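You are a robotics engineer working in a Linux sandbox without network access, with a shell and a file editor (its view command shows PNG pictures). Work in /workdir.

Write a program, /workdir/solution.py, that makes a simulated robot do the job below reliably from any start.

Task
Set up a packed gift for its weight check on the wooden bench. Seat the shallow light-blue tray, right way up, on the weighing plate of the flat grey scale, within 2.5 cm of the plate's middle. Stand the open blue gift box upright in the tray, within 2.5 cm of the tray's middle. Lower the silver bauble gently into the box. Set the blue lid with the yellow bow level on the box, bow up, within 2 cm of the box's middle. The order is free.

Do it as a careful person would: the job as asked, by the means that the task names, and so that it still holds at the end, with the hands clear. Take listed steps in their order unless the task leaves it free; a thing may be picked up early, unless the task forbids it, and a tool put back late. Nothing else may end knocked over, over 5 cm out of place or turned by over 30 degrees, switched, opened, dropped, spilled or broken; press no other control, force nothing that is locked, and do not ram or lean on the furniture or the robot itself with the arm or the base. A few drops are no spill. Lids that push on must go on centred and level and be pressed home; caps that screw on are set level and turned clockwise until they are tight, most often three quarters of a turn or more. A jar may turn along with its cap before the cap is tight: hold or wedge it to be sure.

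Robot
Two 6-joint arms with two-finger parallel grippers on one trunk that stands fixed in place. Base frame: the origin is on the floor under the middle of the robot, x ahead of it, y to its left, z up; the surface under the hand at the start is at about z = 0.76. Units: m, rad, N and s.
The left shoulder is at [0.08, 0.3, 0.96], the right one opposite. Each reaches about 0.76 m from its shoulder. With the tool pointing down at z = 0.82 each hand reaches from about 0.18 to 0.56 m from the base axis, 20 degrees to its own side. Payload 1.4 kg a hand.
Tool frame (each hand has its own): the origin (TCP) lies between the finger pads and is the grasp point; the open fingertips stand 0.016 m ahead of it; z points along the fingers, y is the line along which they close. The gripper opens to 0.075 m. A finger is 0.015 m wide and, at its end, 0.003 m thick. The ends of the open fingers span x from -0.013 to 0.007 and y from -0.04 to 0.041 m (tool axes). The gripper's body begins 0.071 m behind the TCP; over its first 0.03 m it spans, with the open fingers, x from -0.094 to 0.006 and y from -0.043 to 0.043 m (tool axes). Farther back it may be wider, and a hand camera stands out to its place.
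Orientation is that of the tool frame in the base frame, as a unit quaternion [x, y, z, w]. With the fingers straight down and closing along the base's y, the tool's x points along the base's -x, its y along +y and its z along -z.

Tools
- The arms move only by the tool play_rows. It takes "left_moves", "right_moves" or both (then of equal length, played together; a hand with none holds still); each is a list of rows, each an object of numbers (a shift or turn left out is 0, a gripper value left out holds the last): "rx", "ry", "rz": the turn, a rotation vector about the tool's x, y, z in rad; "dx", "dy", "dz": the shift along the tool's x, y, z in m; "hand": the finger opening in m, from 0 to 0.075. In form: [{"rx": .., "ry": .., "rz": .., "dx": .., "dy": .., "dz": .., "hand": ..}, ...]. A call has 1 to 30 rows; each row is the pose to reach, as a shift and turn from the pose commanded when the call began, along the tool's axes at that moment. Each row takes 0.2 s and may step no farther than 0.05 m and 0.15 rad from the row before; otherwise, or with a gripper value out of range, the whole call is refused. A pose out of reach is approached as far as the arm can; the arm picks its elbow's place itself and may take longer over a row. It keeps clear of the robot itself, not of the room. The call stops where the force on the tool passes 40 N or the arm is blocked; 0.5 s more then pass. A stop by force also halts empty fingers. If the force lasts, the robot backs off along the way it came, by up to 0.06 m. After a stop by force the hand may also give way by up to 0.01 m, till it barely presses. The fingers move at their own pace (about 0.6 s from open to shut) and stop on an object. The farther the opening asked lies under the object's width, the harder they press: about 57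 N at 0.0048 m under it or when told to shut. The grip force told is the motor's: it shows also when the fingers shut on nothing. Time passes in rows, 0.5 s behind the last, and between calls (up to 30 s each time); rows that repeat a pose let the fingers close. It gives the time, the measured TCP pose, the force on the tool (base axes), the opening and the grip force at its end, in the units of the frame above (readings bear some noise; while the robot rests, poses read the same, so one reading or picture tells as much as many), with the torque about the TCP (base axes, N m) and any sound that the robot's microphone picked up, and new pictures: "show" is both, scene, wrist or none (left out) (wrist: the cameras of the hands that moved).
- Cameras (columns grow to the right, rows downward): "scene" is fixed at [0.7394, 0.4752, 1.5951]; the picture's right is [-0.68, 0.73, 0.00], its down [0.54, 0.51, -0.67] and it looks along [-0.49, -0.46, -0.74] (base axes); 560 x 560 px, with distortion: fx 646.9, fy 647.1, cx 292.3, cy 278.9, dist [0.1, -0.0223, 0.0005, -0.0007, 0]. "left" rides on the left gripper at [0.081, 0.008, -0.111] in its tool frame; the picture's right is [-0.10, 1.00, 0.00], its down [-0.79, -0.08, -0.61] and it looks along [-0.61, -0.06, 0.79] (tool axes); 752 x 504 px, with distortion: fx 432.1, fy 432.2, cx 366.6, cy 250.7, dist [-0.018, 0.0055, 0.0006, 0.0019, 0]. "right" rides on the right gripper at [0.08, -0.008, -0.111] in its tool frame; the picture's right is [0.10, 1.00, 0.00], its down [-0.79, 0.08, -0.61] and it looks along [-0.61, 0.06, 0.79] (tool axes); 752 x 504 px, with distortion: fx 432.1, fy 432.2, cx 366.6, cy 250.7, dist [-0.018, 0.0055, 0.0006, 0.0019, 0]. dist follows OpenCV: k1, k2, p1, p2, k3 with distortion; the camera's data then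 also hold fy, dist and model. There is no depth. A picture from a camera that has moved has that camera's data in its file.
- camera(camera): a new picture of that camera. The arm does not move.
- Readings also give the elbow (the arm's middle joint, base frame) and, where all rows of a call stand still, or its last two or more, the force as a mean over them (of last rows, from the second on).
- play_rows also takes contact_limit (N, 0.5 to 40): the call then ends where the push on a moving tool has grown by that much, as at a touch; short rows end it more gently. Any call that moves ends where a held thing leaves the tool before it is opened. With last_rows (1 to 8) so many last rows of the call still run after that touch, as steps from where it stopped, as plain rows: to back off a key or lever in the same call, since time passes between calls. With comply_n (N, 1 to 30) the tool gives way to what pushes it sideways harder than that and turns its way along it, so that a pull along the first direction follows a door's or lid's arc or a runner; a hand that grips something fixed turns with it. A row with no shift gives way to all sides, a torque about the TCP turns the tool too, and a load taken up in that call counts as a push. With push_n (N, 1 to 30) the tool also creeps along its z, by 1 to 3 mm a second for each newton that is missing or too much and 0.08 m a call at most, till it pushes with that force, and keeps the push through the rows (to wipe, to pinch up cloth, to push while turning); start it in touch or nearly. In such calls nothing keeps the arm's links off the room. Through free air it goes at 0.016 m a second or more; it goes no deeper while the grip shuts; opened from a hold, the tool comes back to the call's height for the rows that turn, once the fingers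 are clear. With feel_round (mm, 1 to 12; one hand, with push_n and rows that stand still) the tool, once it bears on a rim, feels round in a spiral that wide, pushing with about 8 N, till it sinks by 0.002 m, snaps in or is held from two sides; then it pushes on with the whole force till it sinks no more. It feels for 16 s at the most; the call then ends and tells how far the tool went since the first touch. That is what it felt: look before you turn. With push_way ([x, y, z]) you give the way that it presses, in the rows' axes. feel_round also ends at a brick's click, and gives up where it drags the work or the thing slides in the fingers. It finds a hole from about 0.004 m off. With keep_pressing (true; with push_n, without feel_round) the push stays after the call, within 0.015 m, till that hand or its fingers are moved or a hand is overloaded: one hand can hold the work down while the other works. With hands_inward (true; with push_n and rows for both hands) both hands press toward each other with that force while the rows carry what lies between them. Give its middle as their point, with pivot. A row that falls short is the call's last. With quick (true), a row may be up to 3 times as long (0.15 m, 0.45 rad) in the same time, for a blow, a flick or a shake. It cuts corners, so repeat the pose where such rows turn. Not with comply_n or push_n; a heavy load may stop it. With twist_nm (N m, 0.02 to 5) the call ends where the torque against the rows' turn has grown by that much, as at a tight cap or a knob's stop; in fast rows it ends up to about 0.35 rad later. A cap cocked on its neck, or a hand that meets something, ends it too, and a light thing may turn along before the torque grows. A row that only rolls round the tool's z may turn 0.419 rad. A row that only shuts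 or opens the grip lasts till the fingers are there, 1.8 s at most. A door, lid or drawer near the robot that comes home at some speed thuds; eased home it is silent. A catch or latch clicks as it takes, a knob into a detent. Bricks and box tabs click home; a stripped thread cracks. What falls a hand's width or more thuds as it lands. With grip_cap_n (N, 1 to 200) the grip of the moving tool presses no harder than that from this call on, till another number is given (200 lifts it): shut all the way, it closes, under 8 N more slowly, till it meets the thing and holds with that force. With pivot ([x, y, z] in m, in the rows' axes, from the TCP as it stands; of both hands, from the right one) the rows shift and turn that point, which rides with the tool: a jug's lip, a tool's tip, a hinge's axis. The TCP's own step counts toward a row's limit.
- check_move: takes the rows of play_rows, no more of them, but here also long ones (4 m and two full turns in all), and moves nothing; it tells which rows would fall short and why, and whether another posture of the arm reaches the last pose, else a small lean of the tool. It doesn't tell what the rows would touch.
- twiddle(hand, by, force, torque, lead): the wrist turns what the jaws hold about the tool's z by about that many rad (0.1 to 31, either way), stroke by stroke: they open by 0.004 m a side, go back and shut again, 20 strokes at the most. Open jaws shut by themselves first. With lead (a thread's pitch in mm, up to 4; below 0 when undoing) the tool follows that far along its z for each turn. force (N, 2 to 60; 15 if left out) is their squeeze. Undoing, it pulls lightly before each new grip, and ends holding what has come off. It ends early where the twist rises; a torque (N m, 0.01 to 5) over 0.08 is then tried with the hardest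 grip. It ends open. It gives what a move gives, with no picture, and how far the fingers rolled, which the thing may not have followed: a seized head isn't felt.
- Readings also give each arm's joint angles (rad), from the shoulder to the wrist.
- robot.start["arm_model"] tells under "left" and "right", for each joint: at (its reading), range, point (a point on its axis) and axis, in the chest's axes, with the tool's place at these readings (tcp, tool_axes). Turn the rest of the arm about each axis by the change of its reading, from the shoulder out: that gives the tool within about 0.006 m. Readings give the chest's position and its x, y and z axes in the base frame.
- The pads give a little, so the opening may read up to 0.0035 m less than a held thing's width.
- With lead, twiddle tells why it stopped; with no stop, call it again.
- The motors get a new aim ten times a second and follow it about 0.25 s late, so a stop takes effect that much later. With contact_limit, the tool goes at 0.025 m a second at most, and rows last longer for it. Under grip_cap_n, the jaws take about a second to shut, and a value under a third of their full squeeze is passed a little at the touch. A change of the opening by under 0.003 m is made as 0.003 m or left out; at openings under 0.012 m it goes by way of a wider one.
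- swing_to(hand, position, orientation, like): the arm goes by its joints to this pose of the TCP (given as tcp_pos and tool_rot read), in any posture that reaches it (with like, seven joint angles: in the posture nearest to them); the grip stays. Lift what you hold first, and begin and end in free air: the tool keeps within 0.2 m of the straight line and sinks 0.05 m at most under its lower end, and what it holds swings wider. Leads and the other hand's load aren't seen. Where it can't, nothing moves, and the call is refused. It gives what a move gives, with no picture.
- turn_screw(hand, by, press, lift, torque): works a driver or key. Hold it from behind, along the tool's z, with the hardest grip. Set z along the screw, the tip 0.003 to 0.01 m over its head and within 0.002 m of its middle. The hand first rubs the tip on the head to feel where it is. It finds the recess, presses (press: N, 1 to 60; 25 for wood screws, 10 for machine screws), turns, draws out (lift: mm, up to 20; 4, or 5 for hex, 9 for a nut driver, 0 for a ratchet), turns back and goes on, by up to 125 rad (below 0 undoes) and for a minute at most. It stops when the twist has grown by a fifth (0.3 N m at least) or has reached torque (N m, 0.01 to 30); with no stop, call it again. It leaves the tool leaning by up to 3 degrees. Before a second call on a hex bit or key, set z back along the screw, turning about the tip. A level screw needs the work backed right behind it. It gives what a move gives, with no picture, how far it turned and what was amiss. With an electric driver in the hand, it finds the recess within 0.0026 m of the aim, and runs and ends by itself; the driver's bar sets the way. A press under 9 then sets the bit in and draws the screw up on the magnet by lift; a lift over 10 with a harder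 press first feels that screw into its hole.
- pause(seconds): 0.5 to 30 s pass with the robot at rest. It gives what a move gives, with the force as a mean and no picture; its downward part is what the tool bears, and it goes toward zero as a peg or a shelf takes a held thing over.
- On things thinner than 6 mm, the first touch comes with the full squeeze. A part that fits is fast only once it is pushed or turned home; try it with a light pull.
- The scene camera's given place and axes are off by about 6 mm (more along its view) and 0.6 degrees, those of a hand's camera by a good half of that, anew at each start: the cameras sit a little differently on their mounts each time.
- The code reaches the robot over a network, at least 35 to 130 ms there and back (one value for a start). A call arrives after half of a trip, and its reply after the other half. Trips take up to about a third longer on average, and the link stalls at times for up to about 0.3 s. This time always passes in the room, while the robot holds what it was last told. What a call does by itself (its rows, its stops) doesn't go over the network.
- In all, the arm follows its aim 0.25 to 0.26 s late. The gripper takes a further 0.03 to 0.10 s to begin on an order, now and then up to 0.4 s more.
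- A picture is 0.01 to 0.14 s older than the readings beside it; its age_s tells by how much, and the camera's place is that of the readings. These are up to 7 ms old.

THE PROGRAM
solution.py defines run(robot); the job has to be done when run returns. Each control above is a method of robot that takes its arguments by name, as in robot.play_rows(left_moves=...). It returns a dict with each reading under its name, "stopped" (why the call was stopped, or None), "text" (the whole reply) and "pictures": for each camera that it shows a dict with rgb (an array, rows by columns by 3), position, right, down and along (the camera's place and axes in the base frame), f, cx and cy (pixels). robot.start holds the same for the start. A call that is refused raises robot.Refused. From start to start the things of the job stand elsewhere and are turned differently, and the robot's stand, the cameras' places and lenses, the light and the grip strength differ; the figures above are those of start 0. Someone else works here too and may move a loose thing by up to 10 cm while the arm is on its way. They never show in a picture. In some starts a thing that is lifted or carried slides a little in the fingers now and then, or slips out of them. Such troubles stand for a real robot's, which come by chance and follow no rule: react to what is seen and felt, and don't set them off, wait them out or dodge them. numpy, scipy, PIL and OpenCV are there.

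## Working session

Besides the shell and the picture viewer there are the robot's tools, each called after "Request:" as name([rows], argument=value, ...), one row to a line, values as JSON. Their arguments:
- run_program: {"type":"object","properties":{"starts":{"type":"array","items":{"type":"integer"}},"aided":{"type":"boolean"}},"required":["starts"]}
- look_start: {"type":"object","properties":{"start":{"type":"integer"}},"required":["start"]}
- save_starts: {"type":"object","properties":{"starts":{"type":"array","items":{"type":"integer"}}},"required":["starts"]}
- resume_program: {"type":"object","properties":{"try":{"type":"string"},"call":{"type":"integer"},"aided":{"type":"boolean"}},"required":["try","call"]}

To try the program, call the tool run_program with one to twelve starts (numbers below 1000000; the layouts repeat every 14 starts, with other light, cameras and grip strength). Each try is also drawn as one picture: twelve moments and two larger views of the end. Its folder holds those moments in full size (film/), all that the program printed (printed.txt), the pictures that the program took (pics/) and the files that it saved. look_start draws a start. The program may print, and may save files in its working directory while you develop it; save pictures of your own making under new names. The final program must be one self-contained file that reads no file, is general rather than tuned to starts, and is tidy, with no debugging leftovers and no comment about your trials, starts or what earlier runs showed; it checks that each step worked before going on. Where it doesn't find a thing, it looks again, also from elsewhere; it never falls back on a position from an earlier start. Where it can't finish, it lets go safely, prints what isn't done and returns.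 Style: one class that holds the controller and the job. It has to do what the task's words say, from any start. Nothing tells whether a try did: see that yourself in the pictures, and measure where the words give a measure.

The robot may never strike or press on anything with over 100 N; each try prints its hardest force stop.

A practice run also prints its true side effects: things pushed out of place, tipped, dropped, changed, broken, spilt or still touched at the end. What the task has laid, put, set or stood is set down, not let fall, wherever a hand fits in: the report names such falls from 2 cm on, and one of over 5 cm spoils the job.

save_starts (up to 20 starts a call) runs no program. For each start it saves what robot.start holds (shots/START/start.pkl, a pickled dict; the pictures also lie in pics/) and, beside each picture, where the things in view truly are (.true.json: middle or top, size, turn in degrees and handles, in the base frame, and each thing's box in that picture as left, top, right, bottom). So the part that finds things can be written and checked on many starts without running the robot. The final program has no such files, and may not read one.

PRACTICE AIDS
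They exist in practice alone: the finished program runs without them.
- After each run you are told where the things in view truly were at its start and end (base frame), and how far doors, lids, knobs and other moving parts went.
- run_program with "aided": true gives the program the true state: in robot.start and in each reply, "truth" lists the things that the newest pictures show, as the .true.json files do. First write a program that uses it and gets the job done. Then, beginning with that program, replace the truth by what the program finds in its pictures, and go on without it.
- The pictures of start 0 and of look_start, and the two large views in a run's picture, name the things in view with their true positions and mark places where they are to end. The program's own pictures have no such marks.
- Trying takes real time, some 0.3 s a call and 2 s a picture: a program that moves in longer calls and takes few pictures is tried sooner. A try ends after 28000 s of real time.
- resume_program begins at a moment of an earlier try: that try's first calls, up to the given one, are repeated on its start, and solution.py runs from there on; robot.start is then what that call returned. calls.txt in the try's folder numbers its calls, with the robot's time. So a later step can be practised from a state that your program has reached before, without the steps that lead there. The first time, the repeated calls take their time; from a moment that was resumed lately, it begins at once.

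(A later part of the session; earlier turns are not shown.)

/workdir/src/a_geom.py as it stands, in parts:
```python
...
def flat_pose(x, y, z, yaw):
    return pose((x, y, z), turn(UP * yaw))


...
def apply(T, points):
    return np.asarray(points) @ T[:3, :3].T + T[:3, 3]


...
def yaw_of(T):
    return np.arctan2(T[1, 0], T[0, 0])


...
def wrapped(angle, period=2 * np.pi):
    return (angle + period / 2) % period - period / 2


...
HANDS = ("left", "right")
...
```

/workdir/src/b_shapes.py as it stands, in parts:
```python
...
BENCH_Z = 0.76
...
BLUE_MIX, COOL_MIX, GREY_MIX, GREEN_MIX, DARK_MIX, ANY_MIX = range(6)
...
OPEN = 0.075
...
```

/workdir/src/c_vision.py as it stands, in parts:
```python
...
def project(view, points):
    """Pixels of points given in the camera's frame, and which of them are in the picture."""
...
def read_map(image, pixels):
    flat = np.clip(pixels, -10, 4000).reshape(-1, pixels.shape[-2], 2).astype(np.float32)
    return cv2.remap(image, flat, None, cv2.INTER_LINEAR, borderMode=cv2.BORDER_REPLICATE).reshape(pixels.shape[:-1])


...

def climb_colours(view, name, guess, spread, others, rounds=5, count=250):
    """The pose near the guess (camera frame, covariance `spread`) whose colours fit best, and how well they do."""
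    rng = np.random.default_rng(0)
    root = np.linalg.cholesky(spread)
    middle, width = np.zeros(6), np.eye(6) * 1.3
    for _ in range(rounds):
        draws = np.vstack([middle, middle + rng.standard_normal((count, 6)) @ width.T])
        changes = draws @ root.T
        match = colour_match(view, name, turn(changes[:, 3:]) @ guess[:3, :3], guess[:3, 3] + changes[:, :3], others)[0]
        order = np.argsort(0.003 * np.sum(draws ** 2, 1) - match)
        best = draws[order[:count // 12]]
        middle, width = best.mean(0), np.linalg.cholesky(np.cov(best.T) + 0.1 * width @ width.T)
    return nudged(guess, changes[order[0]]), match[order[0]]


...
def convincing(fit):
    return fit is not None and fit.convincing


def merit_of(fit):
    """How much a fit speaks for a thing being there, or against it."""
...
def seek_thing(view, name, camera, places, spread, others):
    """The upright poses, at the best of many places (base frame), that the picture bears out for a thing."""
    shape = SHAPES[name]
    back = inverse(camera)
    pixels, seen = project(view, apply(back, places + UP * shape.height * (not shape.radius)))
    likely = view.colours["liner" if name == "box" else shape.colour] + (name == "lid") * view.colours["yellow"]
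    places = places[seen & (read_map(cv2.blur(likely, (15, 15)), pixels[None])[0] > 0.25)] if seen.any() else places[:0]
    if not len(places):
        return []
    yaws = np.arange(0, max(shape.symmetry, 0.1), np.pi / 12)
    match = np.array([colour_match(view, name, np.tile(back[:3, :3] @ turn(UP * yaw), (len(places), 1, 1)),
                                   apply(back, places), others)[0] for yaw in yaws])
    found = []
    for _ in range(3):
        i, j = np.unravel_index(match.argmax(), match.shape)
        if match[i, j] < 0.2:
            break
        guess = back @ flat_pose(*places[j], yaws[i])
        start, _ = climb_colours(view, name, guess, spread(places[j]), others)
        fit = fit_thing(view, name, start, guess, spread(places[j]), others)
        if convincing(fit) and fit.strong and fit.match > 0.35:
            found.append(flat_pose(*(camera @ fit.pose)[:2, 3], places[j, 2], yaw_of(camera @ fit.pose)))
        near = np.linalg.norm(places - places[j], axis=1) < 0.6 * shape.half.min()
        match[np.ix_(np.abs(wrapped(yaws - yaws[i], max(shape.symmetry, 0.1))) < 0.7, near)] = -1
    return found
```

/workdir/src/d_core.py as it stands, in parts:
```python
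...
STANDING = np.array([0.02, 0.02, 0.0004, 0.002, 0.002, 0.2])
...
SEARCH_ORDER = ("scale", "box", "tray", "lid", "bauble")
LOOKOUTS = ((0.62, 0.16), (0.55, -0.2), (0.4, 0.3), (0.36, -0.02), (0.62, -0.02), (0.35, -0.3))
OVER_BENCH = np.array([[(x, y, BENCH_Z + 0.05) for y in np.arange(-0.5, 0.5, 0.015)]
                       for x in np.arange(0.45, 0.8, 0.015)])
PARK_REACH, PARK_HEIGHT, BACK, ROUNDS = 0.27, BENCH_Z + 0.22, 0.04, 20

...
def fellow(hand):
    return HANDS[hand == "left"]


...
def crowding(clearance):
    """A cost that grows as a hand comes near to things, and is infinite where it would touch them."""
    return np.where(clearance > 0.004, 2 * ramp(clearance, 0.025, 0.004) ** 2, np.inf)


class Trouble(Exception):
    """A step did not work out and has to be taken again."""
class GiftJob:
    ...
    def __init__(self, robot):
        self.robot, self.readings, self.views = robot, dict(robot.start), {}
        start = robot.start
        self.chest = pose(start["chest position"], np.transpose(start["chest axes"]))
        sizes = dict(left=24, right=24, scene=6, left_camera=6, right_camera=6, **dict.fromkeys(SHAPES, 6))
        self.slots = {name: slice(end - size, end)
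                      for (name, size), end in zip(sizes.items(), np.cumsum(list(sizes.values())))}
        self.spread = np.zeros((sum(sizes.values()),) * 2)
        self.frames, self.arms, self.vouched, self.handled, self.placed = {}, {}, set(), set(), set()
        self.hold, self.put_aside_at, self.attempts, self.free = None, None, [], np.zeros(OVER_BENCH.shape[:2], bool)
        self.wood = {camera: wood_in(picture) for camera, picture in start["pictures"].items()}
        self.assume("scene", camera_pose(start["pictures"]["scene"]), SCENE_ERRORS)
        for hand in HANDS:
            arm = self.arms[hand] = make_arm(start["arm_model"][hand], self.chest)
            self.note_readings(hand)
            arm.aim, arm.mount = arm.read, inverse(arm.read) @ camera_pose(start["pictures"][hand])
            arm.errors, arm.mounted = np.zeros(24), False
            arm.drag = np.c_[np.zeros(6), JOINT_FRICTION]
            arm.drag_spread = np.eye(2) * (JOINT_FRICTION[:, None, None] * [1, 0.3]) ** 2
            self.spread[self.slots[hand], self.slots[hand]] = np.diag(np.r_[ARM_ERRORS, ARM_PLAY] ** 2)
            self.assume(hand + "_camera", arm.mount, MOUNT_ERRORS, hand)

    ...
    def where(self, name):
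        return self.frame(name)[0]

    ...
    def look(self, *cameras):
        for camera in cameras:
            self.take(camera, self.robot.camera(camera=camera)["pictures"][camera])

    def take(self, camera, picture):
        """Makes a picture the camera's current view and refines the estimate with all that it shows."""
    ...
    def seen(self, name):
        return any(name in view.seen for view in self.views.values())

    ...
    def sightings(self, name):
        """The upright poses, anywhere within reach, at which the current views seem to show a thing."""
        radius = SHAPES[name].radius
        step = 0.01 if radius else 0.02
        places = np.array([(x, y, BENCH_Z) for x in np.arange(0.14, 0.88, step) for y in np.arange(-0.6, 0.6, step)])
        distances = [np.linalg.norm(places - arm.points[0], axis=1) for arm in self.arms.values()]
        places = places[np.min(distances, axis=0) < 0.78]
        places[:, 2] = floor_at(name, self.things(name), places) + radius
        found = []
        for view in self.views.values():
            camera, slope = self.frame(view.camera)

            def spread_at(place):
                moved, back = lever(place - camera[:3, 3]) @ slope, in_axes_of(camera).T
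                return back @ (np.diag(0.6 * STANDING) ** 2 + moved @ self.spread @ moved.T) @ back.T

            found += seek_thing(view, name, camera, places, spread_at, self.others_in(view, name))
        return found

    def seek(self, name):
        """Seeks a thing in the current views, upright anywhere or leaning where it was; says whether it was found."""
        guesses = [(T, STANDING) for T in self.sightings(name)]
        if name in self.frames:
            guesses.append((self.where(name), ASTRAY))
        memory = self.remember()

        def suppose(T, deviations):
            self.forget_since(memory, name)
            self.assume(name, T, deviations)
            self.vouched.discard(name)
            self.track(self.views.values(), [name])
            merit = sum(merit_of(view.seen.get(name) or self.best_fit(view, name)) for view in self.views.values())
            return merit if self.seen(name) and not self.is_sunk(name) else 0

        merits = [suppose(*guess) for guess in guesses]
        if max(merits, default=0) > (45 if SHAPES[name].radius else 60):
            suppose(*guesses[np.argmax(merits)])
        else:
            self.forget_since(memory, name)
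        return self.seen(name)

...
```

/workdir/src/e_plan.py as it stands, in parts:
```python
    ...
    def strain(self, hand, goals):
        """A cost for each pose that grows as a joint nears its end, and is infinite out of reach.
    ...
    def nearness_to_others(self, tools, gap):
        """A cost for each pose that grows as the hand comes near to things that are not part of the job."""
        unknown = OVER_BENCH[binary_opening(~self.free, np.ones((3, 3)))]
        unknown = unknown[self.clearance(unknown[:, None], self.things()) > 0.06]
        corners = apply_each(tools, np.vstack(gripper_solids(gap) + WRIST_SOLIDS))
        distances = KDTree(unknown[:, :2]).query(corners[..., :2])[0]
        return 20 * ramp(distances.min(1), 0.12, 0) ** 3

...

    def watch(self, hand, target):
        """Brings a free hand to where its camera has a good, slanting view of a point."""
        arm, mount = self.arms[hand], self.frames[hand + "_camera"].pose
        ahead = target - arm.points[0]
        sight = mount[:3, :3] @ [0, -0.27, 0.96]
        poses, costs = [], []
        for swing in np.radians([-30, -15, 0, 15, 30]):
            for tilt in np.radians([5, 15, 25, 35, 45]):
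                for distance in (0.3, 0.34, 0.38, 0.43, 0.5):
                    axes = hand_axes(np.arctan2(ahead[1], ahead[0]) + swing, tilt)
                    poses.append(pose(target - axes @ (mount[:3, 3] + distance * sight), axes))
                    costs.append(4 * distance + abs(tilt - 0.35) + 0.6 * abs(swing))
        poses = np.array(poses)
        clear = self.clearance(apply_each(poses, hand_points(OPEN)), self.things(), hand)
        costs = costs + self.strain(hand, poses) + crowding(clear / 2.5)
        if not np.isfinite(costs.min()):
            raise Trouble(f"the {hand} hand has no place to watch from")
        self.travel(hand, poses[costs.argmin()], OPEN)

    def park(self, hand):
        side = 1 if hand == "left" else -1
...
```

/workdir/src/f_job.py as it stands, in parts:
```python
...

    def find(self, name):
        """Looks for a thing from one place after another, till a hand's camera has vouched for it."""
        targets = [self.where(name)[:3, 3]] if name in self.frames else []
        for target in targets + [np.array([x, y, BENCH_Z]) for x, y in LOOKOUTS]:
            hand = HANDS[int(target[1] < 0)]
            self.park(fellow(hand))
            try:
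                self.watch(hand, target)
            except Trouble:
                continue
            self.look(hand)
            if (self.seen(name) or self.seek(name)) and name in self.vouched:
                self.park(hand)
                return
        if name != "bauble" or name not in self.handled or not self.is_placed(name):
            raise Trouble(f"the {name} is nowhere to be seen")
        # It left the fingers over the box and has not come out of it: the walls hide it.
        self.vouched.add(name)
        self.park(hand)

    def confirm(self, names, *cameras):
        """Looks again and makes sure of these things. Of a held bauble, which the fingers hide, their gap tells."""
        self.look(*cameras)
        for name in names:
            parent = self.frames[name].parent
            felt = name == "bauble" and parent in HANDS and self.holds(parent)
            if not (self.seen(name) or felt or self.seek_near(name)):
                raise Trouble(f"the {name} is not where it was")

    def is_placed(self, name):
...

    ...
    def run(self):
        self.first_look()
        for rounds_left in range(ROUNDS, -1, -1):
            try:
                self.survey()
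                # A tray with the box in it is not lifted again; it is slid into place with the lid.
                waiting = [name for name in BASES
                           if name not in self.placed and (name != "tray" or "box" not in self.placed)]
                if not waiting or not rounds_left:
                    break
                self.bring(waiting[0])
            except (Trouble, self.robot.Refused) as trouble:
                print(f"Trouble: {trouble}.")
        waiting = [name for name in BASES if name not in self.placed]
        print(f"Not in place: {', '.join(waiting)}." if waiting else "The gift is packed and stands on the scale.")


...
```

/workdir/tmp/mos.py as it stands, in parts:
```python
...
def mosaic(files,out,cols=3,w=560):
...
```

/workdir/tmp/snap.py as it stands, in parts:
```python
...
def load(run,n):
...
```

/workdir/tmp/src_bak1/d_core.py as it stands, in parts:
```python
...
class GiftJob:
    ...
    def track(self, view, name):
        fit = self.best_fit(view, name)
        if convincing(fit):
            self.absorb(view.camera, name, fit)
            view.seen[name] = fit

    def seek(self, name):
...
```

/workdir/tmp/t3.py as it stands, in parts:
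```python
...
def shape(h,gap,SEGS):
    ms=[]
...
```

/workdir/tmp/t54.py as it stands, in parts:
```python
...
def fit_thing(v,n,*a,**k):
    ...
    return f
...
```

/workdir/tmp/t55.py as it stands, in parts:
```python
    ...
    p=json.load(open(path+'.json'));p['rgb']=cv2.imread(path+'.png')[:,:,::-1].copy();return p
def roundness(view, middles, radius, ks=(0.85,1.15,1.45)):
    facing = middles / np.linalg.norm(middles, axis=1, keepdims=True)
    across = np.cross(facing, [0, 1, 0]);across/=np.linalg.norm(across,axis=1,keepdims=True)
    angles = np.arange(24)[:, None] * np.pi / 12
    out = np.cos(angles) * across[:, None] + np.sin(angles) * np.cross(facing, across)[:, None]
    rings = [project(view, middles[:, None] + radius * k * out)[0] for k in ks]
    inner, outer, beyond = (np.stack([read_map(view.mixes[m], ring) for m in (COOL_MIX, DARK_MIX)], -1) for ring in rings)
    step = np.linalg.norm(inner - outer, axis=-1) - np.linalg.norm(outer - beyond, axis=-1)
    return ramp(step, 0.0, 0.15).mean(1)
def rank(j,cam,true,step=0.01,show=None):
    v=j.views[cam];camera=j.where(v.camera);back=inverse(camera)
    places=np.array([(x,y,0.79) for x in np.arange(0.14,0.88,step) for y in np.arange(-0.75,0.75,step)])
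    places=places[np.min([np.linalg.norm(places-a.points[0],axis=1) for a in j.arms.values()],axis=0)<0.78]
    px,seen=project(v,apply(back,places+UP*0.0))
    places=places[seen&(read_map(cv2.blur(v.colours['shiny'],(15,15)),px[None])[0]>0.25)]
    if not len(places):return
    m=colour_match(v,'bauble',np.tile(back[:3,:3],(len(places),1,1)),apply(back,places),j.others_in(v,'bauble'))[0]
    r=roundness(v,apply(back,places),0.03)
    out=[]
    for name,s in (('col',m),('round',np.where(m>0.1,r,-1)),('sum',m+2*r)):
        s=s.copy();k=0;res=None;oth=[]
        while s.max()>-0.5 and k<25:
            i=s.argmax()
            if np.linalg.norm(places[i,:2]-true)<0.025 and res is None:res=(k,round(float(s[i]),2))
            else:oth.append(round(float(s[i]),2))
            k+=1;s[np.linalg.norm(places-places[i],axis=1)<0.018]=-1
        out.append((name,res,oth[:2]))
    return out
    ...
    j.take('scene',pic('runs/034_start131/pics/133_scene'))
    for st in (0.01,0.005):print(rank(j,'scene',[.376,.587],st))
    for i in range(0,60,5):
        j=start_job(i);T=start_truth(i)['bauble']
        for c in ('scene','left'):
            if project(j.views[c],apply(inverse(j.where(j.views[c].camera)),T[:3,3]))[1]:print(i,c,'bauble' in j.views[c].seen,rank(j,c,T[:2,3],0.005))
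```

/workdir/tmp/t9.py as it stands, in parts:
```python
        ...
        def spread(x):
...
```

```bash
cd /workdir && sed -i 's/for st in (0.01,0.005)/for st in (0.01,0.007)/; s/T\[:2,3\],0.005)/T[:2,3],0.01)/' tmp/t55.py && OMP_NUM_THREADS=1 python3 tmp/t55.py
```

```text
[('col', (10, 0.45), [0.79, 0.72]), ('round', (1, 0.61), [0.71, 0.52]), ('sum', (3, 1.59), [1.94, 1.73])]
[('col', (13, 0.45), [0.79, 0.77]), ('round', (0, 0.76), [0.63, 0.55]), ('sum', (0, 1.97), [1.85, 1.77])]
0 scene True [('col', (0, 0.82), [0.69, 0.66]), ('round', (2, 0.67), [0.69, 0.69]), ('sum', (1, 1.71), [2.07, 1.67])]
0 left False [('col', None, [0.65, 0.63]), ('round', None, [0.58, 0.48]), ('sum', None, [1.66, 1.56])]
5 scene True [('col', (0, 0.9), [0.73, 0.61]), ('round', (0, 0.65), [0.56, 0.48]), ('sum', (0, 2.13), [1.69, 1.53])]
5 left False [('col', None, [0.63, 0.61]), ('round', None, [0.66, 0.56]), ('sum', None, [1.86, 1.7])]
10 scene True [('col', (0, 0.97), [0.74, 0.71]), ('round', (0, 0.73), [0.59, 0.55]), ('sum', (0, 2.05), [1.79, 1.75])]
10 left False [('col', None, [0.58, 0.56]), ('round', None, [0.65, 0.55]), ('sum', None, [1.71, 1.53])]
15 scene True [('col', (0, 0.93), [0.75, 0.74]), ('round', (2, 0.61), [0.72, 0.61]), ('sum', (0, 2.14), [2.13, 1.96])]
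15 left False [('col', None, [0.61, 0.6]), ('round', None, [0.75, 0.62]), ('sum', None, [1.81, 1.64])]
20 scene True [('col', (0, 0.97), [0.61, 0.61]), ('round', (0, 0.68), [0.63, 0.51]), ('sum', (0, 2.34), [1.69, 1.55])]
20 left False [('col', None, [0.73, 0.65]), ('round', None, [0.55, 0.53]), ('sum', None, [1.61, 1.53])]
25 scene True [('col', (0, 0.92), [0.67, 0.66]), ('round', (1, 0.6), [0.61, 0.57]), ('sum', (0, 2.08), [1.88, 1.56])]
25 left False [('col', None, [0.62, 0.6]), ('round', None, [0.7, 0.65]), ('sum', None, [1.74, 1.72])]
30 scene True [('col', (0, 0.96), [0.68, 0.65]), ('round', (1, 0.66), [0.66, 0.63]), ('sum', (0, 2.2), [1.86, 1.64])]
30 left False [('col', None, [0.8, 0.71]), ('round', None, [0.74, 0.64]), ('sum', None, [2.18, 1.64])]
35 scene True [('col', (0, 0.94), [0.74, 0.69]), ('round', (0, 0.74), [0.68, 0.59]), ('sum', (0, 2.42), [1.81, 1.71])]
35 left False [('col', None, [0.69, 0.65]), ('round', None, [0.54, 0.52]), ('sum', None, [1.68, 1.55])]
40 scene True [('col', (0, 0.92), [0.82, 0.8]), ('round', (0, 0.65), [0.63, 0.59]), ('sum', (0, 2.22), [2.02, 1.67])]
40 left False [('col', None, [0.75, 0.67]), ('round', None, [0.64, 0.62]), ('sum', None, [1.79, 1.75])]
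45 scene True [('col', (0, 1.0), [0.71, 0.66]), ('round', (1, 0.56), [0.57, 0.52]), ('sum', (0, 2.11), [1.74, 1.66])]
45 left False [('col', None, [0.69, 0.69]), ('round', None, [0.59, 0.58]), ('sum', None, [1.84, 1.52])]
50 scene True [('col', (0, 0.98), [0.66, 0.61]), ('round', (1, 0.6), [0.69, 0.57]), ('sum', (0, 2.18), [1.83, 1.69])]
50 left False [('col', None, [0.63, 0.59]), ('round', None, [0.76, 0.55]), ('sum', None, [1.73, 1.65])]
55 scene True [('col', (0, 0.99), [0.66, 0.66]), ('round', (0, 0.62), [0.57, 0.52]), ('sum', (0, 1.99), [1.57, 1.52])]
55 left False [('col', None, [0.69, 0.65]), ('round', None, [0.65, 0.6]), ('sum', (11, 1.29), [1.71, 1.69])]
```

```bash
cd /workdir && python3 - <<'E'
s=open('tmp/t55.py').read()
a=s.index('def roundness');b=s.index('def rank')
s=s[:a]+'''def roundness(view, middles, radius):
    facing = middles / np.linalg.norm(middles, axis=1, keepdims=True)
    across = np.cross(facing, [0, 1, 0]);across/=np.linalg.norm(across,axis=1,keepdims=True)
    angles = np.arange(40)[:, None] * np.pi / 20
    out = np.cos(angles) * across[:, None] + np.sin(angles) * np.cross(facing, across)[:, None]
    rings = project(view, middles[:, None] + radius * np.array(KS)[:,None,None,None] * out)[0]
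    shades = np.array([read_map(view.mixes[m], rings.swapaxes(0,1).reshape(len(middles),-1,2)).reshape(len(middles),len(KS),-1) for m in (COOL_MIX, DARK_MIX)])
    outward = np.diff(shades + np.roll(shades, 1, -1), axis=-2) ** 2
    around = (shades - np.roll(shades, 1, -1)); around = (around[...,1:,:]+around[...,:-1,:]) ** 2
    outward, around = outward.sum((0,2)), around.sum((0,2))
    return np.mean((outward - around) / (outward + around + FLOOR), 1)
import os
KS=eval(os.environ.get('KS','(0.8,0.95,1.1,1.25)'));FLOOR=float(os.environ.get('FL',0.02))
'''+s[b:]
s=s.replace("for c in ('scene','left'):\n            if project","for c in ('scene',):\n            if project")
open('tmp/t55.py','w').write(s)
E
OMP_NUM_THREADS=1 python3 tmp/t55.py > tmp/o1.txt & KS="(0.77,0.92,1.08,1.23)" FL=0.006 OMP_NUM_THREADS=1 python3 tmp/t55.py > tmp/o2.txt; wait; cat tmp/o1.txt tmp/o2.txt
```

```text
[('col', (10, 0.45), [0.79, 0.72]), ('round', (2, 0.42), [0.53, 0.49]), ('sum', (4, 1.27), [1.5, 1.43])]
[('col', (13, 0.45), [0.79, 0.77]), ('round', (2, 0.43), [0.55, 0.52]), ('sum', (3, 1.3), [1.66, 1.45])]
0 scene True [('col', (0, 0.82), [0.69, 0.66]), ('round', (0, 0.65), [0.51, 0.43]), ('sum', (0, 2.12), [1.51, 1.37])]
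5 scene True [('col', (0, 0.9), [0.73, 0.61]), ('round', (0, 0.76), [0.49, 0.47]), ('sum', (0, 2.43), [1.44, 1.33])]
10 scene True [('col', (0, 0.97), [0.74, 0.71]), ('round', (0, 0.72), [0.45, 0.43]), ('sum', (0, 2.42), [1.51, 1.49])]
15 scene True [('col', (0, 0.93), [0.75, 0.74]), ('round', (0, 0.74), [0.48, 0.46]), ('sum', (0, 2.34), [1.65, 1.48])]
20 scene True [('col', (0, 0.97), [0.61, 0.61]), ('round', (0, 0.78), [0.55, 0.41]), ('sum', (0, 2.54), [1.53, 1.43])]
25 scene True [('col', (0, 0.92), [0.67, 0.66]), ('round', (0, 0.62), [0.51, 0.49]), ('sum', (0, 2.13), [1.61, 1.39])]
30 scene True [('col', (0, 0.96), [0.68, 0.65]), ('round', (0, 0.73), [0.53, 0.44]), ('sum', (0, 2.43), [1.59, 1.33])]
35 scene True [('col', (0, 0.94), [0.74, 0.69]), ('round', (0, 0.63), [0.55, 0.55]), ('sum', (0, 2.2), [1.6, 1.45])]
40 scene True [('col', (0, 0.92), [0.82, 0.8]), ('round', (0, 0.7), [0.53, 0.43]), ('sum', (0, 2.33), [1.66, 1.56])]
45 scene True [('col', (0, 1.0), [0.71, 0.66]), ('round', (0, 0.69), [0.48, 0.45]), ('sum', (0, 2.39), [1.54, 1.36])]
50 scene True [('col', (0, 0.98), [0.66, 0.61]), ('round', (0, 0.7), [0.53, 0.44]), ('sum', (0, 2.38), [1.51, 1.3])]
55 scene True [('col', (0, 0.99), [0.66, 0.66]), ('round', (0, 0.77), [0.47, 0.43]), ('sum', (0, 2.53), [1.31, 1.27])]
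[('col', (10, 0.45), [0.79, 0.72]), ('round', (2, 0.49), [0.61, 0.54]), ('sum', (3, 1.41), [1.6, 1.48])]
[('col', (13, 0.45), [0.79, 0.77]), ('round', (2, 0.51), [0.61, 0.55]), ('sum', (2, 1.47), [1.73, 1.71])]
0 scene True [('col', (0, 0.82), [0.69, 0.66]), ('round', (0, 0.75), [0.52, 0.48]), ('sum', (0, 2.32), [1.58, 1.4])]
5 scene True [('col', (0, 0.9), [0.73, 0.61]), ('round', (0, 0.84), [0.56, 0.53]), ('sum', (0, 2.58), [1.56, 1.45])]
10 scene True [('col', (0, 0.97), [0.74, 0.71]), ('round', (0, 0.76), [0.51, 0.47]), ('sum', (0, 2.5), [1.63, 1.57])]
15 scene True [('col', (0, 0.93), [0.75, 0.74]), ('round', (0, 0.86), [0.51, 0.51]), ('sum', (0, 2.56), [1.71, 1.59])]
20 scene True [('col', (0, 0.97), [0.61, 0.61]), ('round', (0, 0.83), [0.64, 0.48]), ('sum', (0, 2.63), [1.72, 1.56])]
25 scene True [('col', (0, 0.92), [0.67, 0.66]), ('round', (0, 0.72), [0.54, 0.53]), ('sum', (0, 2.33), [1.71, 1.49])]
30 scene True [('col', (0, 0.96), [0.68, 0.65]), ('round', (0, 0.77), [0.53, 0.47]), ('sum', (0, 2.5), [1.63, 1.38])]
35 scene True [('col', (0, 0.94), [0.74, 0.69]), ('round', (1, 0.7), [0.71, 0.64]), ('sum', (0, 2.3), [1.67, 1.66])]
40 scene True [('col', (0, 0.92), [0.82, 0.8]), ('round', (0, 0.77), [0.57, 0.49]), ('sum', (0, 2.38), [1.79, 1.56])]
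45 scene True [('col', (0, 1.0), [0.71, 0.66]), ('round', (0, 0.75), [0.54, 0.5]), ('sum', (0, 2.49), [1.65, 1.46])]
50 scene True [('col', (0, 0.98), [0.66, 0.61]), ('round', (0, 0.79), [0.6, 0.52]), ('sum', (0, 2.56), [1.65, 1.46])]
55 scene True [('col', (0, 0.99), [0.66, 0.66]), ('round', (0, 0.85), [0.53, 0.51]), ('sum', (0, 2.7), [1.46, 1.4])]
```

```bash
cd /workdir && python3 - <<'E'
p='src/c_vision.py';s=open(p).read()
s=s.replace('''def climb_colours(''','''def roundness(view, middles, radius):
    """For many places of a ball (camera frame), how well the picture's edges run round it: 1 at the most."""
    facing = middles / np.linalg.norm(middles, axis=1, keepdims=True)
    across = np.cross(facing, [0, 1, 0])
    across /= np.linalg.norm(across, axis=1, keepdims=True)
    angles = np.linspace(0, 2 * np.pi, 41)[:, None]
    out = np.cos(angles) * across[:, None] + np.sin(angles) * np.cross(facing, across)[:, None]
    rings = [project(view, middles[:, None] + share * radius * out)[0] for share in (0.8, 0.95, 1.1, 1.25)]
    shades = np.array([[read_map(view.mixes[m], ring) for ring in rings] for m in (COOL_MIX, DARK_MIX)])
    outward = np.sum(np.diff(shades[..., 1:] + shades[..., :-1], axis=1) ** 2, (0, 1))
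    around = np.sum(np.diff(shades[:, 1:] + shades[:, :-1], axis=3) ** 2, (0, 1))
    return np.mean((outward - around) / (outward + around + 0.01), 1)


def climb_colours(''')
old=s[s.index("    found = []\n    for _ in range(3):\n        i, j = np.unravel"):]
new='''    # A mirror ball may have the colours of what is behind it, so its outline counts for more.
    promise = match + 2 * roundness(view, apply(back, places), shape.radius) if shape.radius else match
    found, left = [], match > (0.05 if shape.radius else 0.2)
    for _ in range(8 if shape.radius else 3):
        if not left.any():
            break
        i, j = np.unravel_index(np.where(left, promise, -np.inf).argmax(), match.shape)
        guess = back @ flat_pose(*places[j], yaws[i])
        start = guess if shape.radius else climb_colours(view, name, guess, spread(places[j]), others)[0]
        fit = fit_thing(view, name, start, guess, spread(places[j]), others)
        if convincing(fit) and fit.strong and fit.match > (0.2 if shape.radius else 0.35):
            found.append(flat_pose(*(camera @ fit.pose)[:2, 3], places[j, 2], yaw_of(camera @ fit.pose)))
        near = np.linalg.norm(places - places[j], axis=1) < 0.6 * shape.half.min()
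        left[np.ix_(np.abs(wrapped(yaws - yaws[i], max(shape.symmetry, 0.1))) < 0.7, near)] = False
    return found
'''
s=s.replace(old,new);open(p,'w').write(s)
p='src/d_core.py';s=open(p).read()
s=s.replace("for y in np.arange(-0.6, 0.6, step)])","for y in np.arange(-0.8, 0.8, step)])")
open(p,'w').write(s)
E
OMP_NUM_THREADS=1 python3 tmp/t54.py
```

```text
  fit [662.83 181.41 790.29] 5 8 0.17 -0.42 -0.92 False False
  fit [662.84 181.41 790.29] 5 8 0.17 -0.42 -0.92 False False
  fit [662.84 181.41 790.29] 5 8 0.17 -0.42 -0.92 False False
  fit [662.99 181.33 790.21] 5 8 0.17 -0.42 -0.92 False False
  fit [663.   181.34 790.21] 5 8 0.17 -0.42 -0.92 False False
  fit [662.99 181.31 790.21] 5 8 0.17 -0.42 -0.92 False False
133 ['lid', 'box', 'scale']
  fit [679.69  23.82 814.02] 10 0 0.48 0.30 0.96 False False
  fit [ 710.33 -167.09  789.97] 33 0 0.72 0.55 0.97 True False
  fit [577.54 -37.29 808.19] 19 1 0.70 0.55 0.73 False False
  fit [376.67 588.67 789.72] 31 0 0.86 0.39 0.84 True False
  fit [ 634.37 -365.87  790.01] 12 0 0.41 0.61 0.97 False False
  fit [654.73 336.44 790.08] 15 0 0.56 0.70 0.96 False False
  fit [689.41  21.87 814.03] 10 0 0.53 0.19 0.96 False False
  fit [637.92 347.81 789.96] 16 1 0.53 0.49 0.67 False False
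  fit [662.05 179.45 789.96] 6 7 0.21 -0.47 -0.92 False False
  fit [662.05 179.45 789.96] 6 7 0.21 -0.47 -0.92 False False
False
(array([0.35]), array([0.81])) [516.79 189.25]
159 ['lid', 'box', 'scale']
  fit [679.51  26.15 814.03] 13 0 0.57 0.33 0.97 False False
  fit [ 710.12 -167.11  789.99] 34 0 0.74 0.55 0.97 True False
  fit [578.24 -37.48 808.19] 18 1 0.67 0.55 0.74 False False
  fit [377.52 587.41 789.73] 32 0 0.89 0.38 0.84 True True
  fit [657.79 336.39 790.07] 13 0 0.50 0.63 0.96 False False
  fit [ 634.28 -365.93  790.02] 12 0 0.41 0.61 0.97 False False
  fit [ 309.98 -185.46  790.02] 10 0 0.34 0.43 0.97 False False
  fit [690.95  21.84 814.03] 10 0 0.53 0.19 0.96 False False
  fit [377.51 587.18 789.79] 31 0 0.86 0.38 0.84 True False
  fit [377.51 587.18 789.79] 31 0 0.86 0.38 0.84 True False
False
(array([0.37]), array([0.87])) [516.93 188.89]
```

```bash
cd /workdir && python3 - <<'E'
p='src/c_vision.py';s=open(p).read()
s=s.replace('''    """The upright poses, at the best of many places (base frame), that the picture bears out for a thing."""''',
'''    """The upright poses, at the best of many places (base frame), that the picture bears out for a thing, each with
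    whether it is sure."""''')
s=s.replace('''        if convincing(fit) and fit.strong and fit.match > (0.2 if shape.radius else 0.35):
            found.append(flat_pose(*(camera @ fit.pose)[:2, 3], places[j, 2], yaw_of(camera @ fit.pose)))
''','''        if convincing(fit):
            T = camera @ fit.pose
            found.append((flat_pose(*T[:2, 3], places[j, 2], yaw_of(T)), fit.strong and fit.match > 0.3))
''')
s=s.replace("fit.strong and fit.match > 0.3))","fit.strong and fit.match > 0.35))")
open(p,'w').write(s)

p='src/d_core.py';s=open(p).read()
s=s.replace('''LOOKOUTS = ((0.62, 0.16), (0.55, -0.2), (0.4, 0.3), (0.36, -0.02), (0.62, -0.02), (0.35, -0.3))
OVER_BENCH = np.array([[(x, y, BENCH_Z + 0.05) for y in np.arange(-0.5, 0.5, 0.015)]
                       for x in np.arange(0.45, 0.8, 0.015)])
''','''LOOKOUTS = ((0.62, 0.16), (0.4, 0.3), (0.38, 0.56), (0.36, -0.02), (0.62, -0.02), (0.55, -0.2), (0.35, -0.3),
            (0.38, -0.56))
LOOKOUT_SHIFTS = (0, 0.06, -0.06)

# Points over the bench. Beyond the work space before the robot, each counts as taken till a picture shows it free.
OVER_BENCH = np.array([[(x, y, BENCH_Z + 0.05) for y in np.arange(-0.8, 0.8, 0.015)]
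                       for x in np.arange(0.3, 0.8, 0.015)])
WORK_SPACE = (np.abs(OVER_BENCH[..., :2]) < (0.44, 0.49)).all(-1)
''')
s=s.replace('''        self.hold, self.put_aside_at, self.attempts, self.free = None, None, [], np.zeros(OVER_BENCH.shape[:2], bool)
''','''        self.hold, self.put_aside_at, self.attempts = None, None, []
        self.free, self.vain_searches = WORK_SPACE.copy(), 0
''')
s=s.replace('''        """The upright poses, anywhere within reach, at which the current views seem to show a thing."""''',
'''        """The upright poses, anywhere within reach, at which the current views seem or are sure to show a thing."""''')
s=s.replace("guesses = [(T, STANDING) for T in self.sightings(name)]","guesses = [(T, STANDING) for T, sure in self.sightings(name) if sure]")
open(p,'w').write(s)

p='src/e_plan.py';s=open(p).read()
s=s.replace('''    def watch(self, hand, target):
        """Brings a free hand to where its camera has a good, slanting view of a point."""''','''    def watch(self, hand, target, wary=False):
        """Brings a free hand to where its camera has a good, slanting view of a point; if `wary`, well away from
        whatever else may stand there."""''')
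s=s.replace('''        costs = costs + self.strain(hand, poses) + crowding(clear / 2.5)
''','''        costs = costs + self.strain(hand, poses) + crowding(clear / 2.5) + wary * self.nearness_to_others(poses, OPEN)
''')
open(p,'w').write(s)

p='src/f_job.py';s=open(p).read()
a=s.index("    def find(self, name):");b=s.index("    def confirm(self")
s=s[:a]+'''    def find(self, name):
        """Looks for a thing till a hand's camera has vouched for it: where it was, where the pictures hint at it, and
        then all over the bench."""
        self.look("scene")
        targets = [self.where(name)[:3, 3]] if name in self.frames else []
        targets += [T[:3, 3] for T, _ in self.sightings(name)]
        targets += [np.array([x, y + LOOKOUT_SHIFTS[self.vain_searches], BENCH_Z]) for x, y in LOOKOUTS]
        for target in targets:
            hand = HANDS[int(target[1] < 0)]
            self.park(fellow(hand))
            try:
                self.watch(hand, target, wary=True)
            except Trouble:
                continue
            self.look(hand)
            if (self.seen(name) or self.seek(name)) and name in self.vouched:
                self.park(hand)
                return
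        self.park(hand)
        if name != "bauble" or name not in self.handled or not self.is_placed(name):
            self.vain_searches += 1
            raise Trouble(f"the {name} is nowhere to be seen")
        # It left the fingers over the box and has not come out of it: the walls hide it.
        self.vouched.add(name)

'''+s[b:]
s=s.replace('''                print(f"Trouble: {trouble}.")
''','''                print(f"Trouble: {trouble}.")
                if self.vain_searches == len(LOOKOUT_SHIFTS):
                    break
''')
open(p,'w').write(s)
E
grep -h -c 'seek' runs/033_start1*/dev.txt; grep -h 'seek ' runs/033_start1*/dev.txt runs/032_start1*/dev.txt | cut -c1-100 | head -120
```

```text
6
7
6
7
6
7
6
7
#0 seek scale True [537.5  29.4 760. ] ['scene']
#0 seek box True [ 373.7 -186.7  760. ] ['scene']
#0 seek tray True [320.6 337.8 760. ] ['scene', 'left']
#0 seek lid True [286.6  74.  760. ] ['scene']
#0 seek bauble False  []
#5 seek bauble True [588.  156.1 790. ] ['left']
#0 seek scale True [593.7  33.6 760. ] ['scene', 'left']
#0 seek box True [ 392.9 -210.9  760. ] ['scene', 'right']
#0 seek tray True [426.4 384.  760. ] ['scene', 'left']
#0 seek lid True [359.3  83.1 760. ] ['scene', 'left']
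#0 seek bauble True [614.6 199.6 789.8] ['scene', 'left']
#133 seek bauble False  []
#0 seek scale True [535.1 -11.3 760. ] ['scene', 'right', 'left']
#0 seek box True [ 397.4 -249.7  760. ] ['scene', 'right']
#0 seek tray True [388.3 269.6 760.1] ['scene', 'left']
#0 seek lid True [280.3 -20.8 760. ] ['scene']
#0 seek bauble True [568.2 142.5 790. ] ['scene']
#126 seek bauble False  []
#0 seek scale True [591.1 -17.7 760. ] ['scene', 'right']
#0 seek box True [ 457.1 -259.5  760. ] ['scene', 'right']
#0 seek tray True [334.5 242.3 760. ] ['scene', 'left']
#0 seek lid True [383.7  -7.8 759.6] ['scene', 'right']
#0 seek bauble True [635.3 174.6 790. ] ['scene']
#161 seek bauble False  []
#0 seek scale True [592.3  31.  760. ] ['scene', 'right', 'left']
#0 seek box True [ 442.6 -260.8  759.9] ['scene', 'right']
#0 seek tray True [351.2 267.7 760. ] ['scene', 'left']
#0 seek lid True [368.3 -63.3 759.9] ['scene', 'right']
#0 seek bauble True [530.4 162.4 790. ] ['scene']
#0 seek scale True [587.3  29.  760. ] ['scene', 'right']
#0 seek box True [ 534.3 -219.1  759.9] ['scene', 'right']
#0 seek tray False  []
#0 seek lid True [349.3  34.2 760. ] ['scene']
#0 seek bauble True [694.1 169.9 790. ] ['scene']
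#5 seek tray True [361.9 239.8 760.1] ['scene', 'left', 'right']
#279 seek bauble False  []
#0 seek scale True [535.1  29.8 760. ] ['scene']
#0 seek box True [ 453.8 -177.7  760. ] ['scene', 'right']
#0 seek tray True [318.8 303.7 760. ] ['scene', 'left']
#0 seek lid False  []
#0 seek bauble True [611.8 194.1 790. ] ['scene', 'left']
#5 seek lid True [279.1  30.8 760. ] ['scene', 'left', 'right']
#0 seek scale True [528.6 -18.8 760. ] ['scene', 'left']
#0 seek box True [ 461.7 -204.4  760. ] ['scene', 'right']
#0 seek tray True [298.8 212.1 759.9] ['scene', 'left']
#0 seek lid False  []
#0 seek bauble True [602.5 158.4 790. ] ['scene']
#5 seek lid True [292.4 -96.2 760.1] ['scene', 'left', 'right']
#45 seek lid True [307.4 -31.4 759.7] ['scene', 'left', 'right']
#0 seek scale True [582.1 -19.9 760. ] ['scene', 'right', 'left']
#0 seek box True [ 447.2 -263.8  760. ] ['scene', 'right']
#0 seek tray False  []
#0 seek lid True [371.6 -12.4 759.8] ['scene', 'right']
#0 seek bauble False  []
#6 seek tray True [322.5 244.2 760.1] ['scene', 'left', 'right']
#6 seek bauble True [625.5 178.4 789.9] ['scene', 'left']
#199 seek bauble False  []
#0 seek scale True [643.3 -22.1 760. ] ['scene', 'right']
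#0 seek box True [ 560.  -224.7  759.9] ['scene', 'right']
#0 seek tray True [506.1 291.8 760. ] ['scene', 'left']
#0 seek lid True [424.6  84.5 759.9] ['scene', 'left']
#0 seek bauble True [715.3 160.7 790. ] ['scene']
#137 seek bauble False  []
#140 seek bauble False  []
#145 seek bauble False  []
#148 seek bauble False  []
#151 seek bauble False  []
#154 seek bauble False  []
#156 seek bauble False  []
#159 seek bauble False  []
#0 seek scale True [636.   32.5 760. ] ['scene', 'left']
#0 seek box True [ 508.2 -210.8  760. ] ['scene', 'right']
#0 seek tray True [372.2 214.3 760.1] ['scene', 'left']
#0 seek lid True [414.9  33.8 759.9] ['scene', 'left']
#0 seek bauble True [658.  184.6 790. ] ['scene']
#144 seek bauble False  []
#147 seek bauble False  []
#149 seek bauble False  []
#152 seek bauble False  []
#155 seek bauble False  []
#158 seek bauble False  []
#160 seek bauble False  []
#163 seek bauble False  []
#0 seek scale True [639.2  24.3 760. ] ['scene', 'right']
#0 seek box True [ 468.5 -260.8  759.9] ['scene', 'right']
#0 seek tray True [466.3 351.5 760. ] ['scene', 'left']
#0 seek lid True [387.9 -10.3 759.7] ['scene', 'right']
#0 seek bauble False  []
#6 seek bauble True [697.9 203.7 789.8] ['scene', 'left']
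#15 seek tray True [486.  440.  759.6] ['scene', 'left', 'right']
#154 seek bauble False  []
#0 seek scale True [643.6 -13.9 760. ] ['scene', 'right']
#0 seek box True [ 551.2 -276.9  759.9] ['scene', 'right']
#0 seek tray True [435.6 250.2 760. ] ['scene', 'left']
#0 seek lid True [407.2 -38.9 760. ] ['scene', 'right']
#0 seek bauble True [709.3 180.8 790. ] ['scene']
#304 seek bauble False  []
#0 seek scale True [546.6 -18.7 760. ] ['scene']
#0 seek box True [ 615.8 -198.9  760. ] ['scene', 'right']
#0 seek tray True [277.4 186.7 760. ] ['scene', 'left']
#0 seek lid True [314.4 -47.2 760. ] ['scene']
#0 seek bauble True [602.9 139.7 790. ] ['scene']
#0 seek scale True [589.   40.6 760. ] ['scene']
#0 seek box True [ 483.9 -202.1  760. ] ['scene', 'right']
#0 seek tray True [349.9 281.  760. ] ['scene', 'left']
#0 seek lid True [372.9  40.1 760. ] ['scene', 'left']
#0 seek bauble True [711.8 202.3 790. ] ['scene']
#5 seek box True [ 553.4 -176.5  760. ] ['scene', 'left', 'right']
```

```bash
cd /workdir && cat > tmp/t56.py <<'E'
exec(open('/workdir/tmp/snap.py').read().split("if __name__")[0])
from collections import Counter
C=Counter();t0=time.time()
for run in sys.argv[1:]:
    d=sorted(glob.glob(f'/workdir/runs/{run}*'))[0]
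    ns=sorted(int(f[-7:-4]) for f in glob.glob(d+'/snap[0-9][0-9][0-9].pkl'))
    for k,n in enumerate(ns):
        j,camera,pic=load(run,n)
        if 'bauble' not in j.frames or camera=='scene' and k%5:continue
        j.take(camera,pic);true=j.where('bauble')[:3,3];was='bauble' in j.views[camera].seen and j.views[camera].seen['bauble'].strong and abs(true[2]-0.79)<0.004
        S=j.sightings('bauble');C['pics']+=1;C['was']+=was
        hit=[s for T,s in S if np.linalg.norm(T[:2,3]-true[:2])<0.03]
        C['was&sure']+=was and any(hit);C['was&hint']+=was and bool(hit)
        for T,s in S:
            if np.linalg.norm(T[:2,3]-true[:2])>=0.03:
                C['false sure' if s else 'false hint']+=1
                if s:print(run,n,camera,'FALSE SURE',(T[:3,3]*1000).round(),'true',(true*1000).round(),flush=True)
print(C,time.time()-t0)
E
(OMP_NUM_THREADS=1 python3 tmp/t56.py 032_start102 032_start103 033_start112 033_start115 > tmp/o1.txt 2>&1 &  OMP_NUM_THREADS=1 python3 tmp/t56.py 033_start119 033_start120 033_start124 032_start108 > tmp/o2.txt 2>&1; wait); cat tmp/o1.txt tmp/o2.txt
```

```text
032_start102 5 right FALSE SURE [694. 574. 790.] true [716. 162. 790.]
032_start102 5 right FALSE SURE [696. 578. 790.] true [716. 162. 790.]
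032_start102 42 right FALSE SURE [699. 573. 790.] true [722. 162. 790.]
032_start102 42 right FALSE SURE [700. 576. 790.] true [722. 162. 790.]
032_start102 42 right FALSE SURE [689. 553. 790.] true [722. 162. 790.]
032_start102 42 right FALSE SURE [702. 579. 790.] true [722. 162. 790.]
032_start102 216 right FALSE SURE [698. 574. 790.] true [683. -16. 814.]
032_start103 5 right FALSE SURE [681. 633. 790.] true [658. 186. 790.]
Counter({'pics': 246, 'false hint': 227, 'was': np.int64(70), 'was&hint': np.int64(62), 'was&sure': np.int64(56), 'false sure': 8}) 291.87575697898865
033_start119 186 right FALSE SURE [638. 602. 790.] true [702. 166. 790.]
Counter({'pics': 331, 'false hint': 251, 'was': np.int64(105), 'was&hint': np.int64(104), 'was&sure': np.int64(99), 'false sure': 1}) 354.26782035827637
```

```bash
cd /workdir && cat > tmp/t57.py <<'E'
exec(open('/workdir/tmp/snap.py').read().split("if __name__")[0])
ims=[]
for a in sys.argv[1:]:
    run,n=a.split(':');j,camera,pic=load(run,int(n));j.take(camera,pic);v=j.views[camera]
    fits=[];_ft=fit_thing
    def fit_thing(v,n,*a,**k):
        f=_ft(v,n,*a,**k)
        if convincing(f):fits.append(f)
        return f
    j.sightings('bauble');fit_thing=_ft
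    im=np.ascontiguousarray(v.rgb[:,:,::-1]);im=cv2.resize(im,None,fx=2,fy=2)
    for f in fits:
        px=project(v,apply(f.pose,f.edges.places))[0]
        print(a,((j.where(v.camera)@f.pose)[:3,3]*1000).round(),f.count,f.against,'%.2f %.2f %.2f'%(f.share,f.match,f.hue),f.strong,'n',len(f.good),f.edges.total,'merit %.0f'%merit_of(f))
        for t,g in zip(px,f.good):cv2.circle(im,tuple((t*2).astype(int)),2,(0,255,0) if g and f.strong else (255,255,0) if g else (0,0,255),-1)
    ims.append(im[::-1,::-1].copy() if camera!='scene' else cv2.resize(im,(1504,1008)))
mosaic(ims,'/workdir/tmp/a.png',2,760)
E
OMP_NUM_THREADS=1 python3 tmp/t57.py 032_start102:5 032_start102:42 032_start103:5 033_start119:186
```

```text
032_start102:5 [694. 574. 791.] 32 0 0.89 0.48 0.90 True n 36 36 merit 53
032_start102:5 [696. 578. 790.] 31 0 0.86 0.48 0.90 True n 36 36 merit 51
032_start102:5 [682. 555. 791.] 28 0 0.78 0.45 0.86 False n 36 36 merit 44
032_start102:42 [699. 573. 791.] 30 0 0.83 0.49 0.91 True n 36 36 merit 50
032_start102:42 [700. 576. 790.] 33 0 0.92 0.49 0.91 True n 36 36 merit 55
032_start102:42 [689. 553. 791.] 32 0 0.89 0.46 0.85 True n 36 36 merit 51
032_start102:42 [683. 655. 790.] 20 1 0.69 0.50 0.97 False n 29 36 merit 37
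032_start102:42 [ 586. -482.  790.] 25 4 0.51 0.39 0.44 False n 49 49 merit 24
032_start102:42 [702. 579. 790.] 32 0 0.89 0.49 0.91 True n 36 36 merit 53
032_start103:5 [681. 633. 791.] 26 0 0.90 0.49 0.86 True n 29 36 merit 48
032_start103:5 [714. 647. 791.] 29 0 0.81 0.26 0.97 False n 36 36 merit 36
033_start119:186 [638. 602. 791.] 31 0 0.86 0.48 0.86 True n 36 36 merit 51
```

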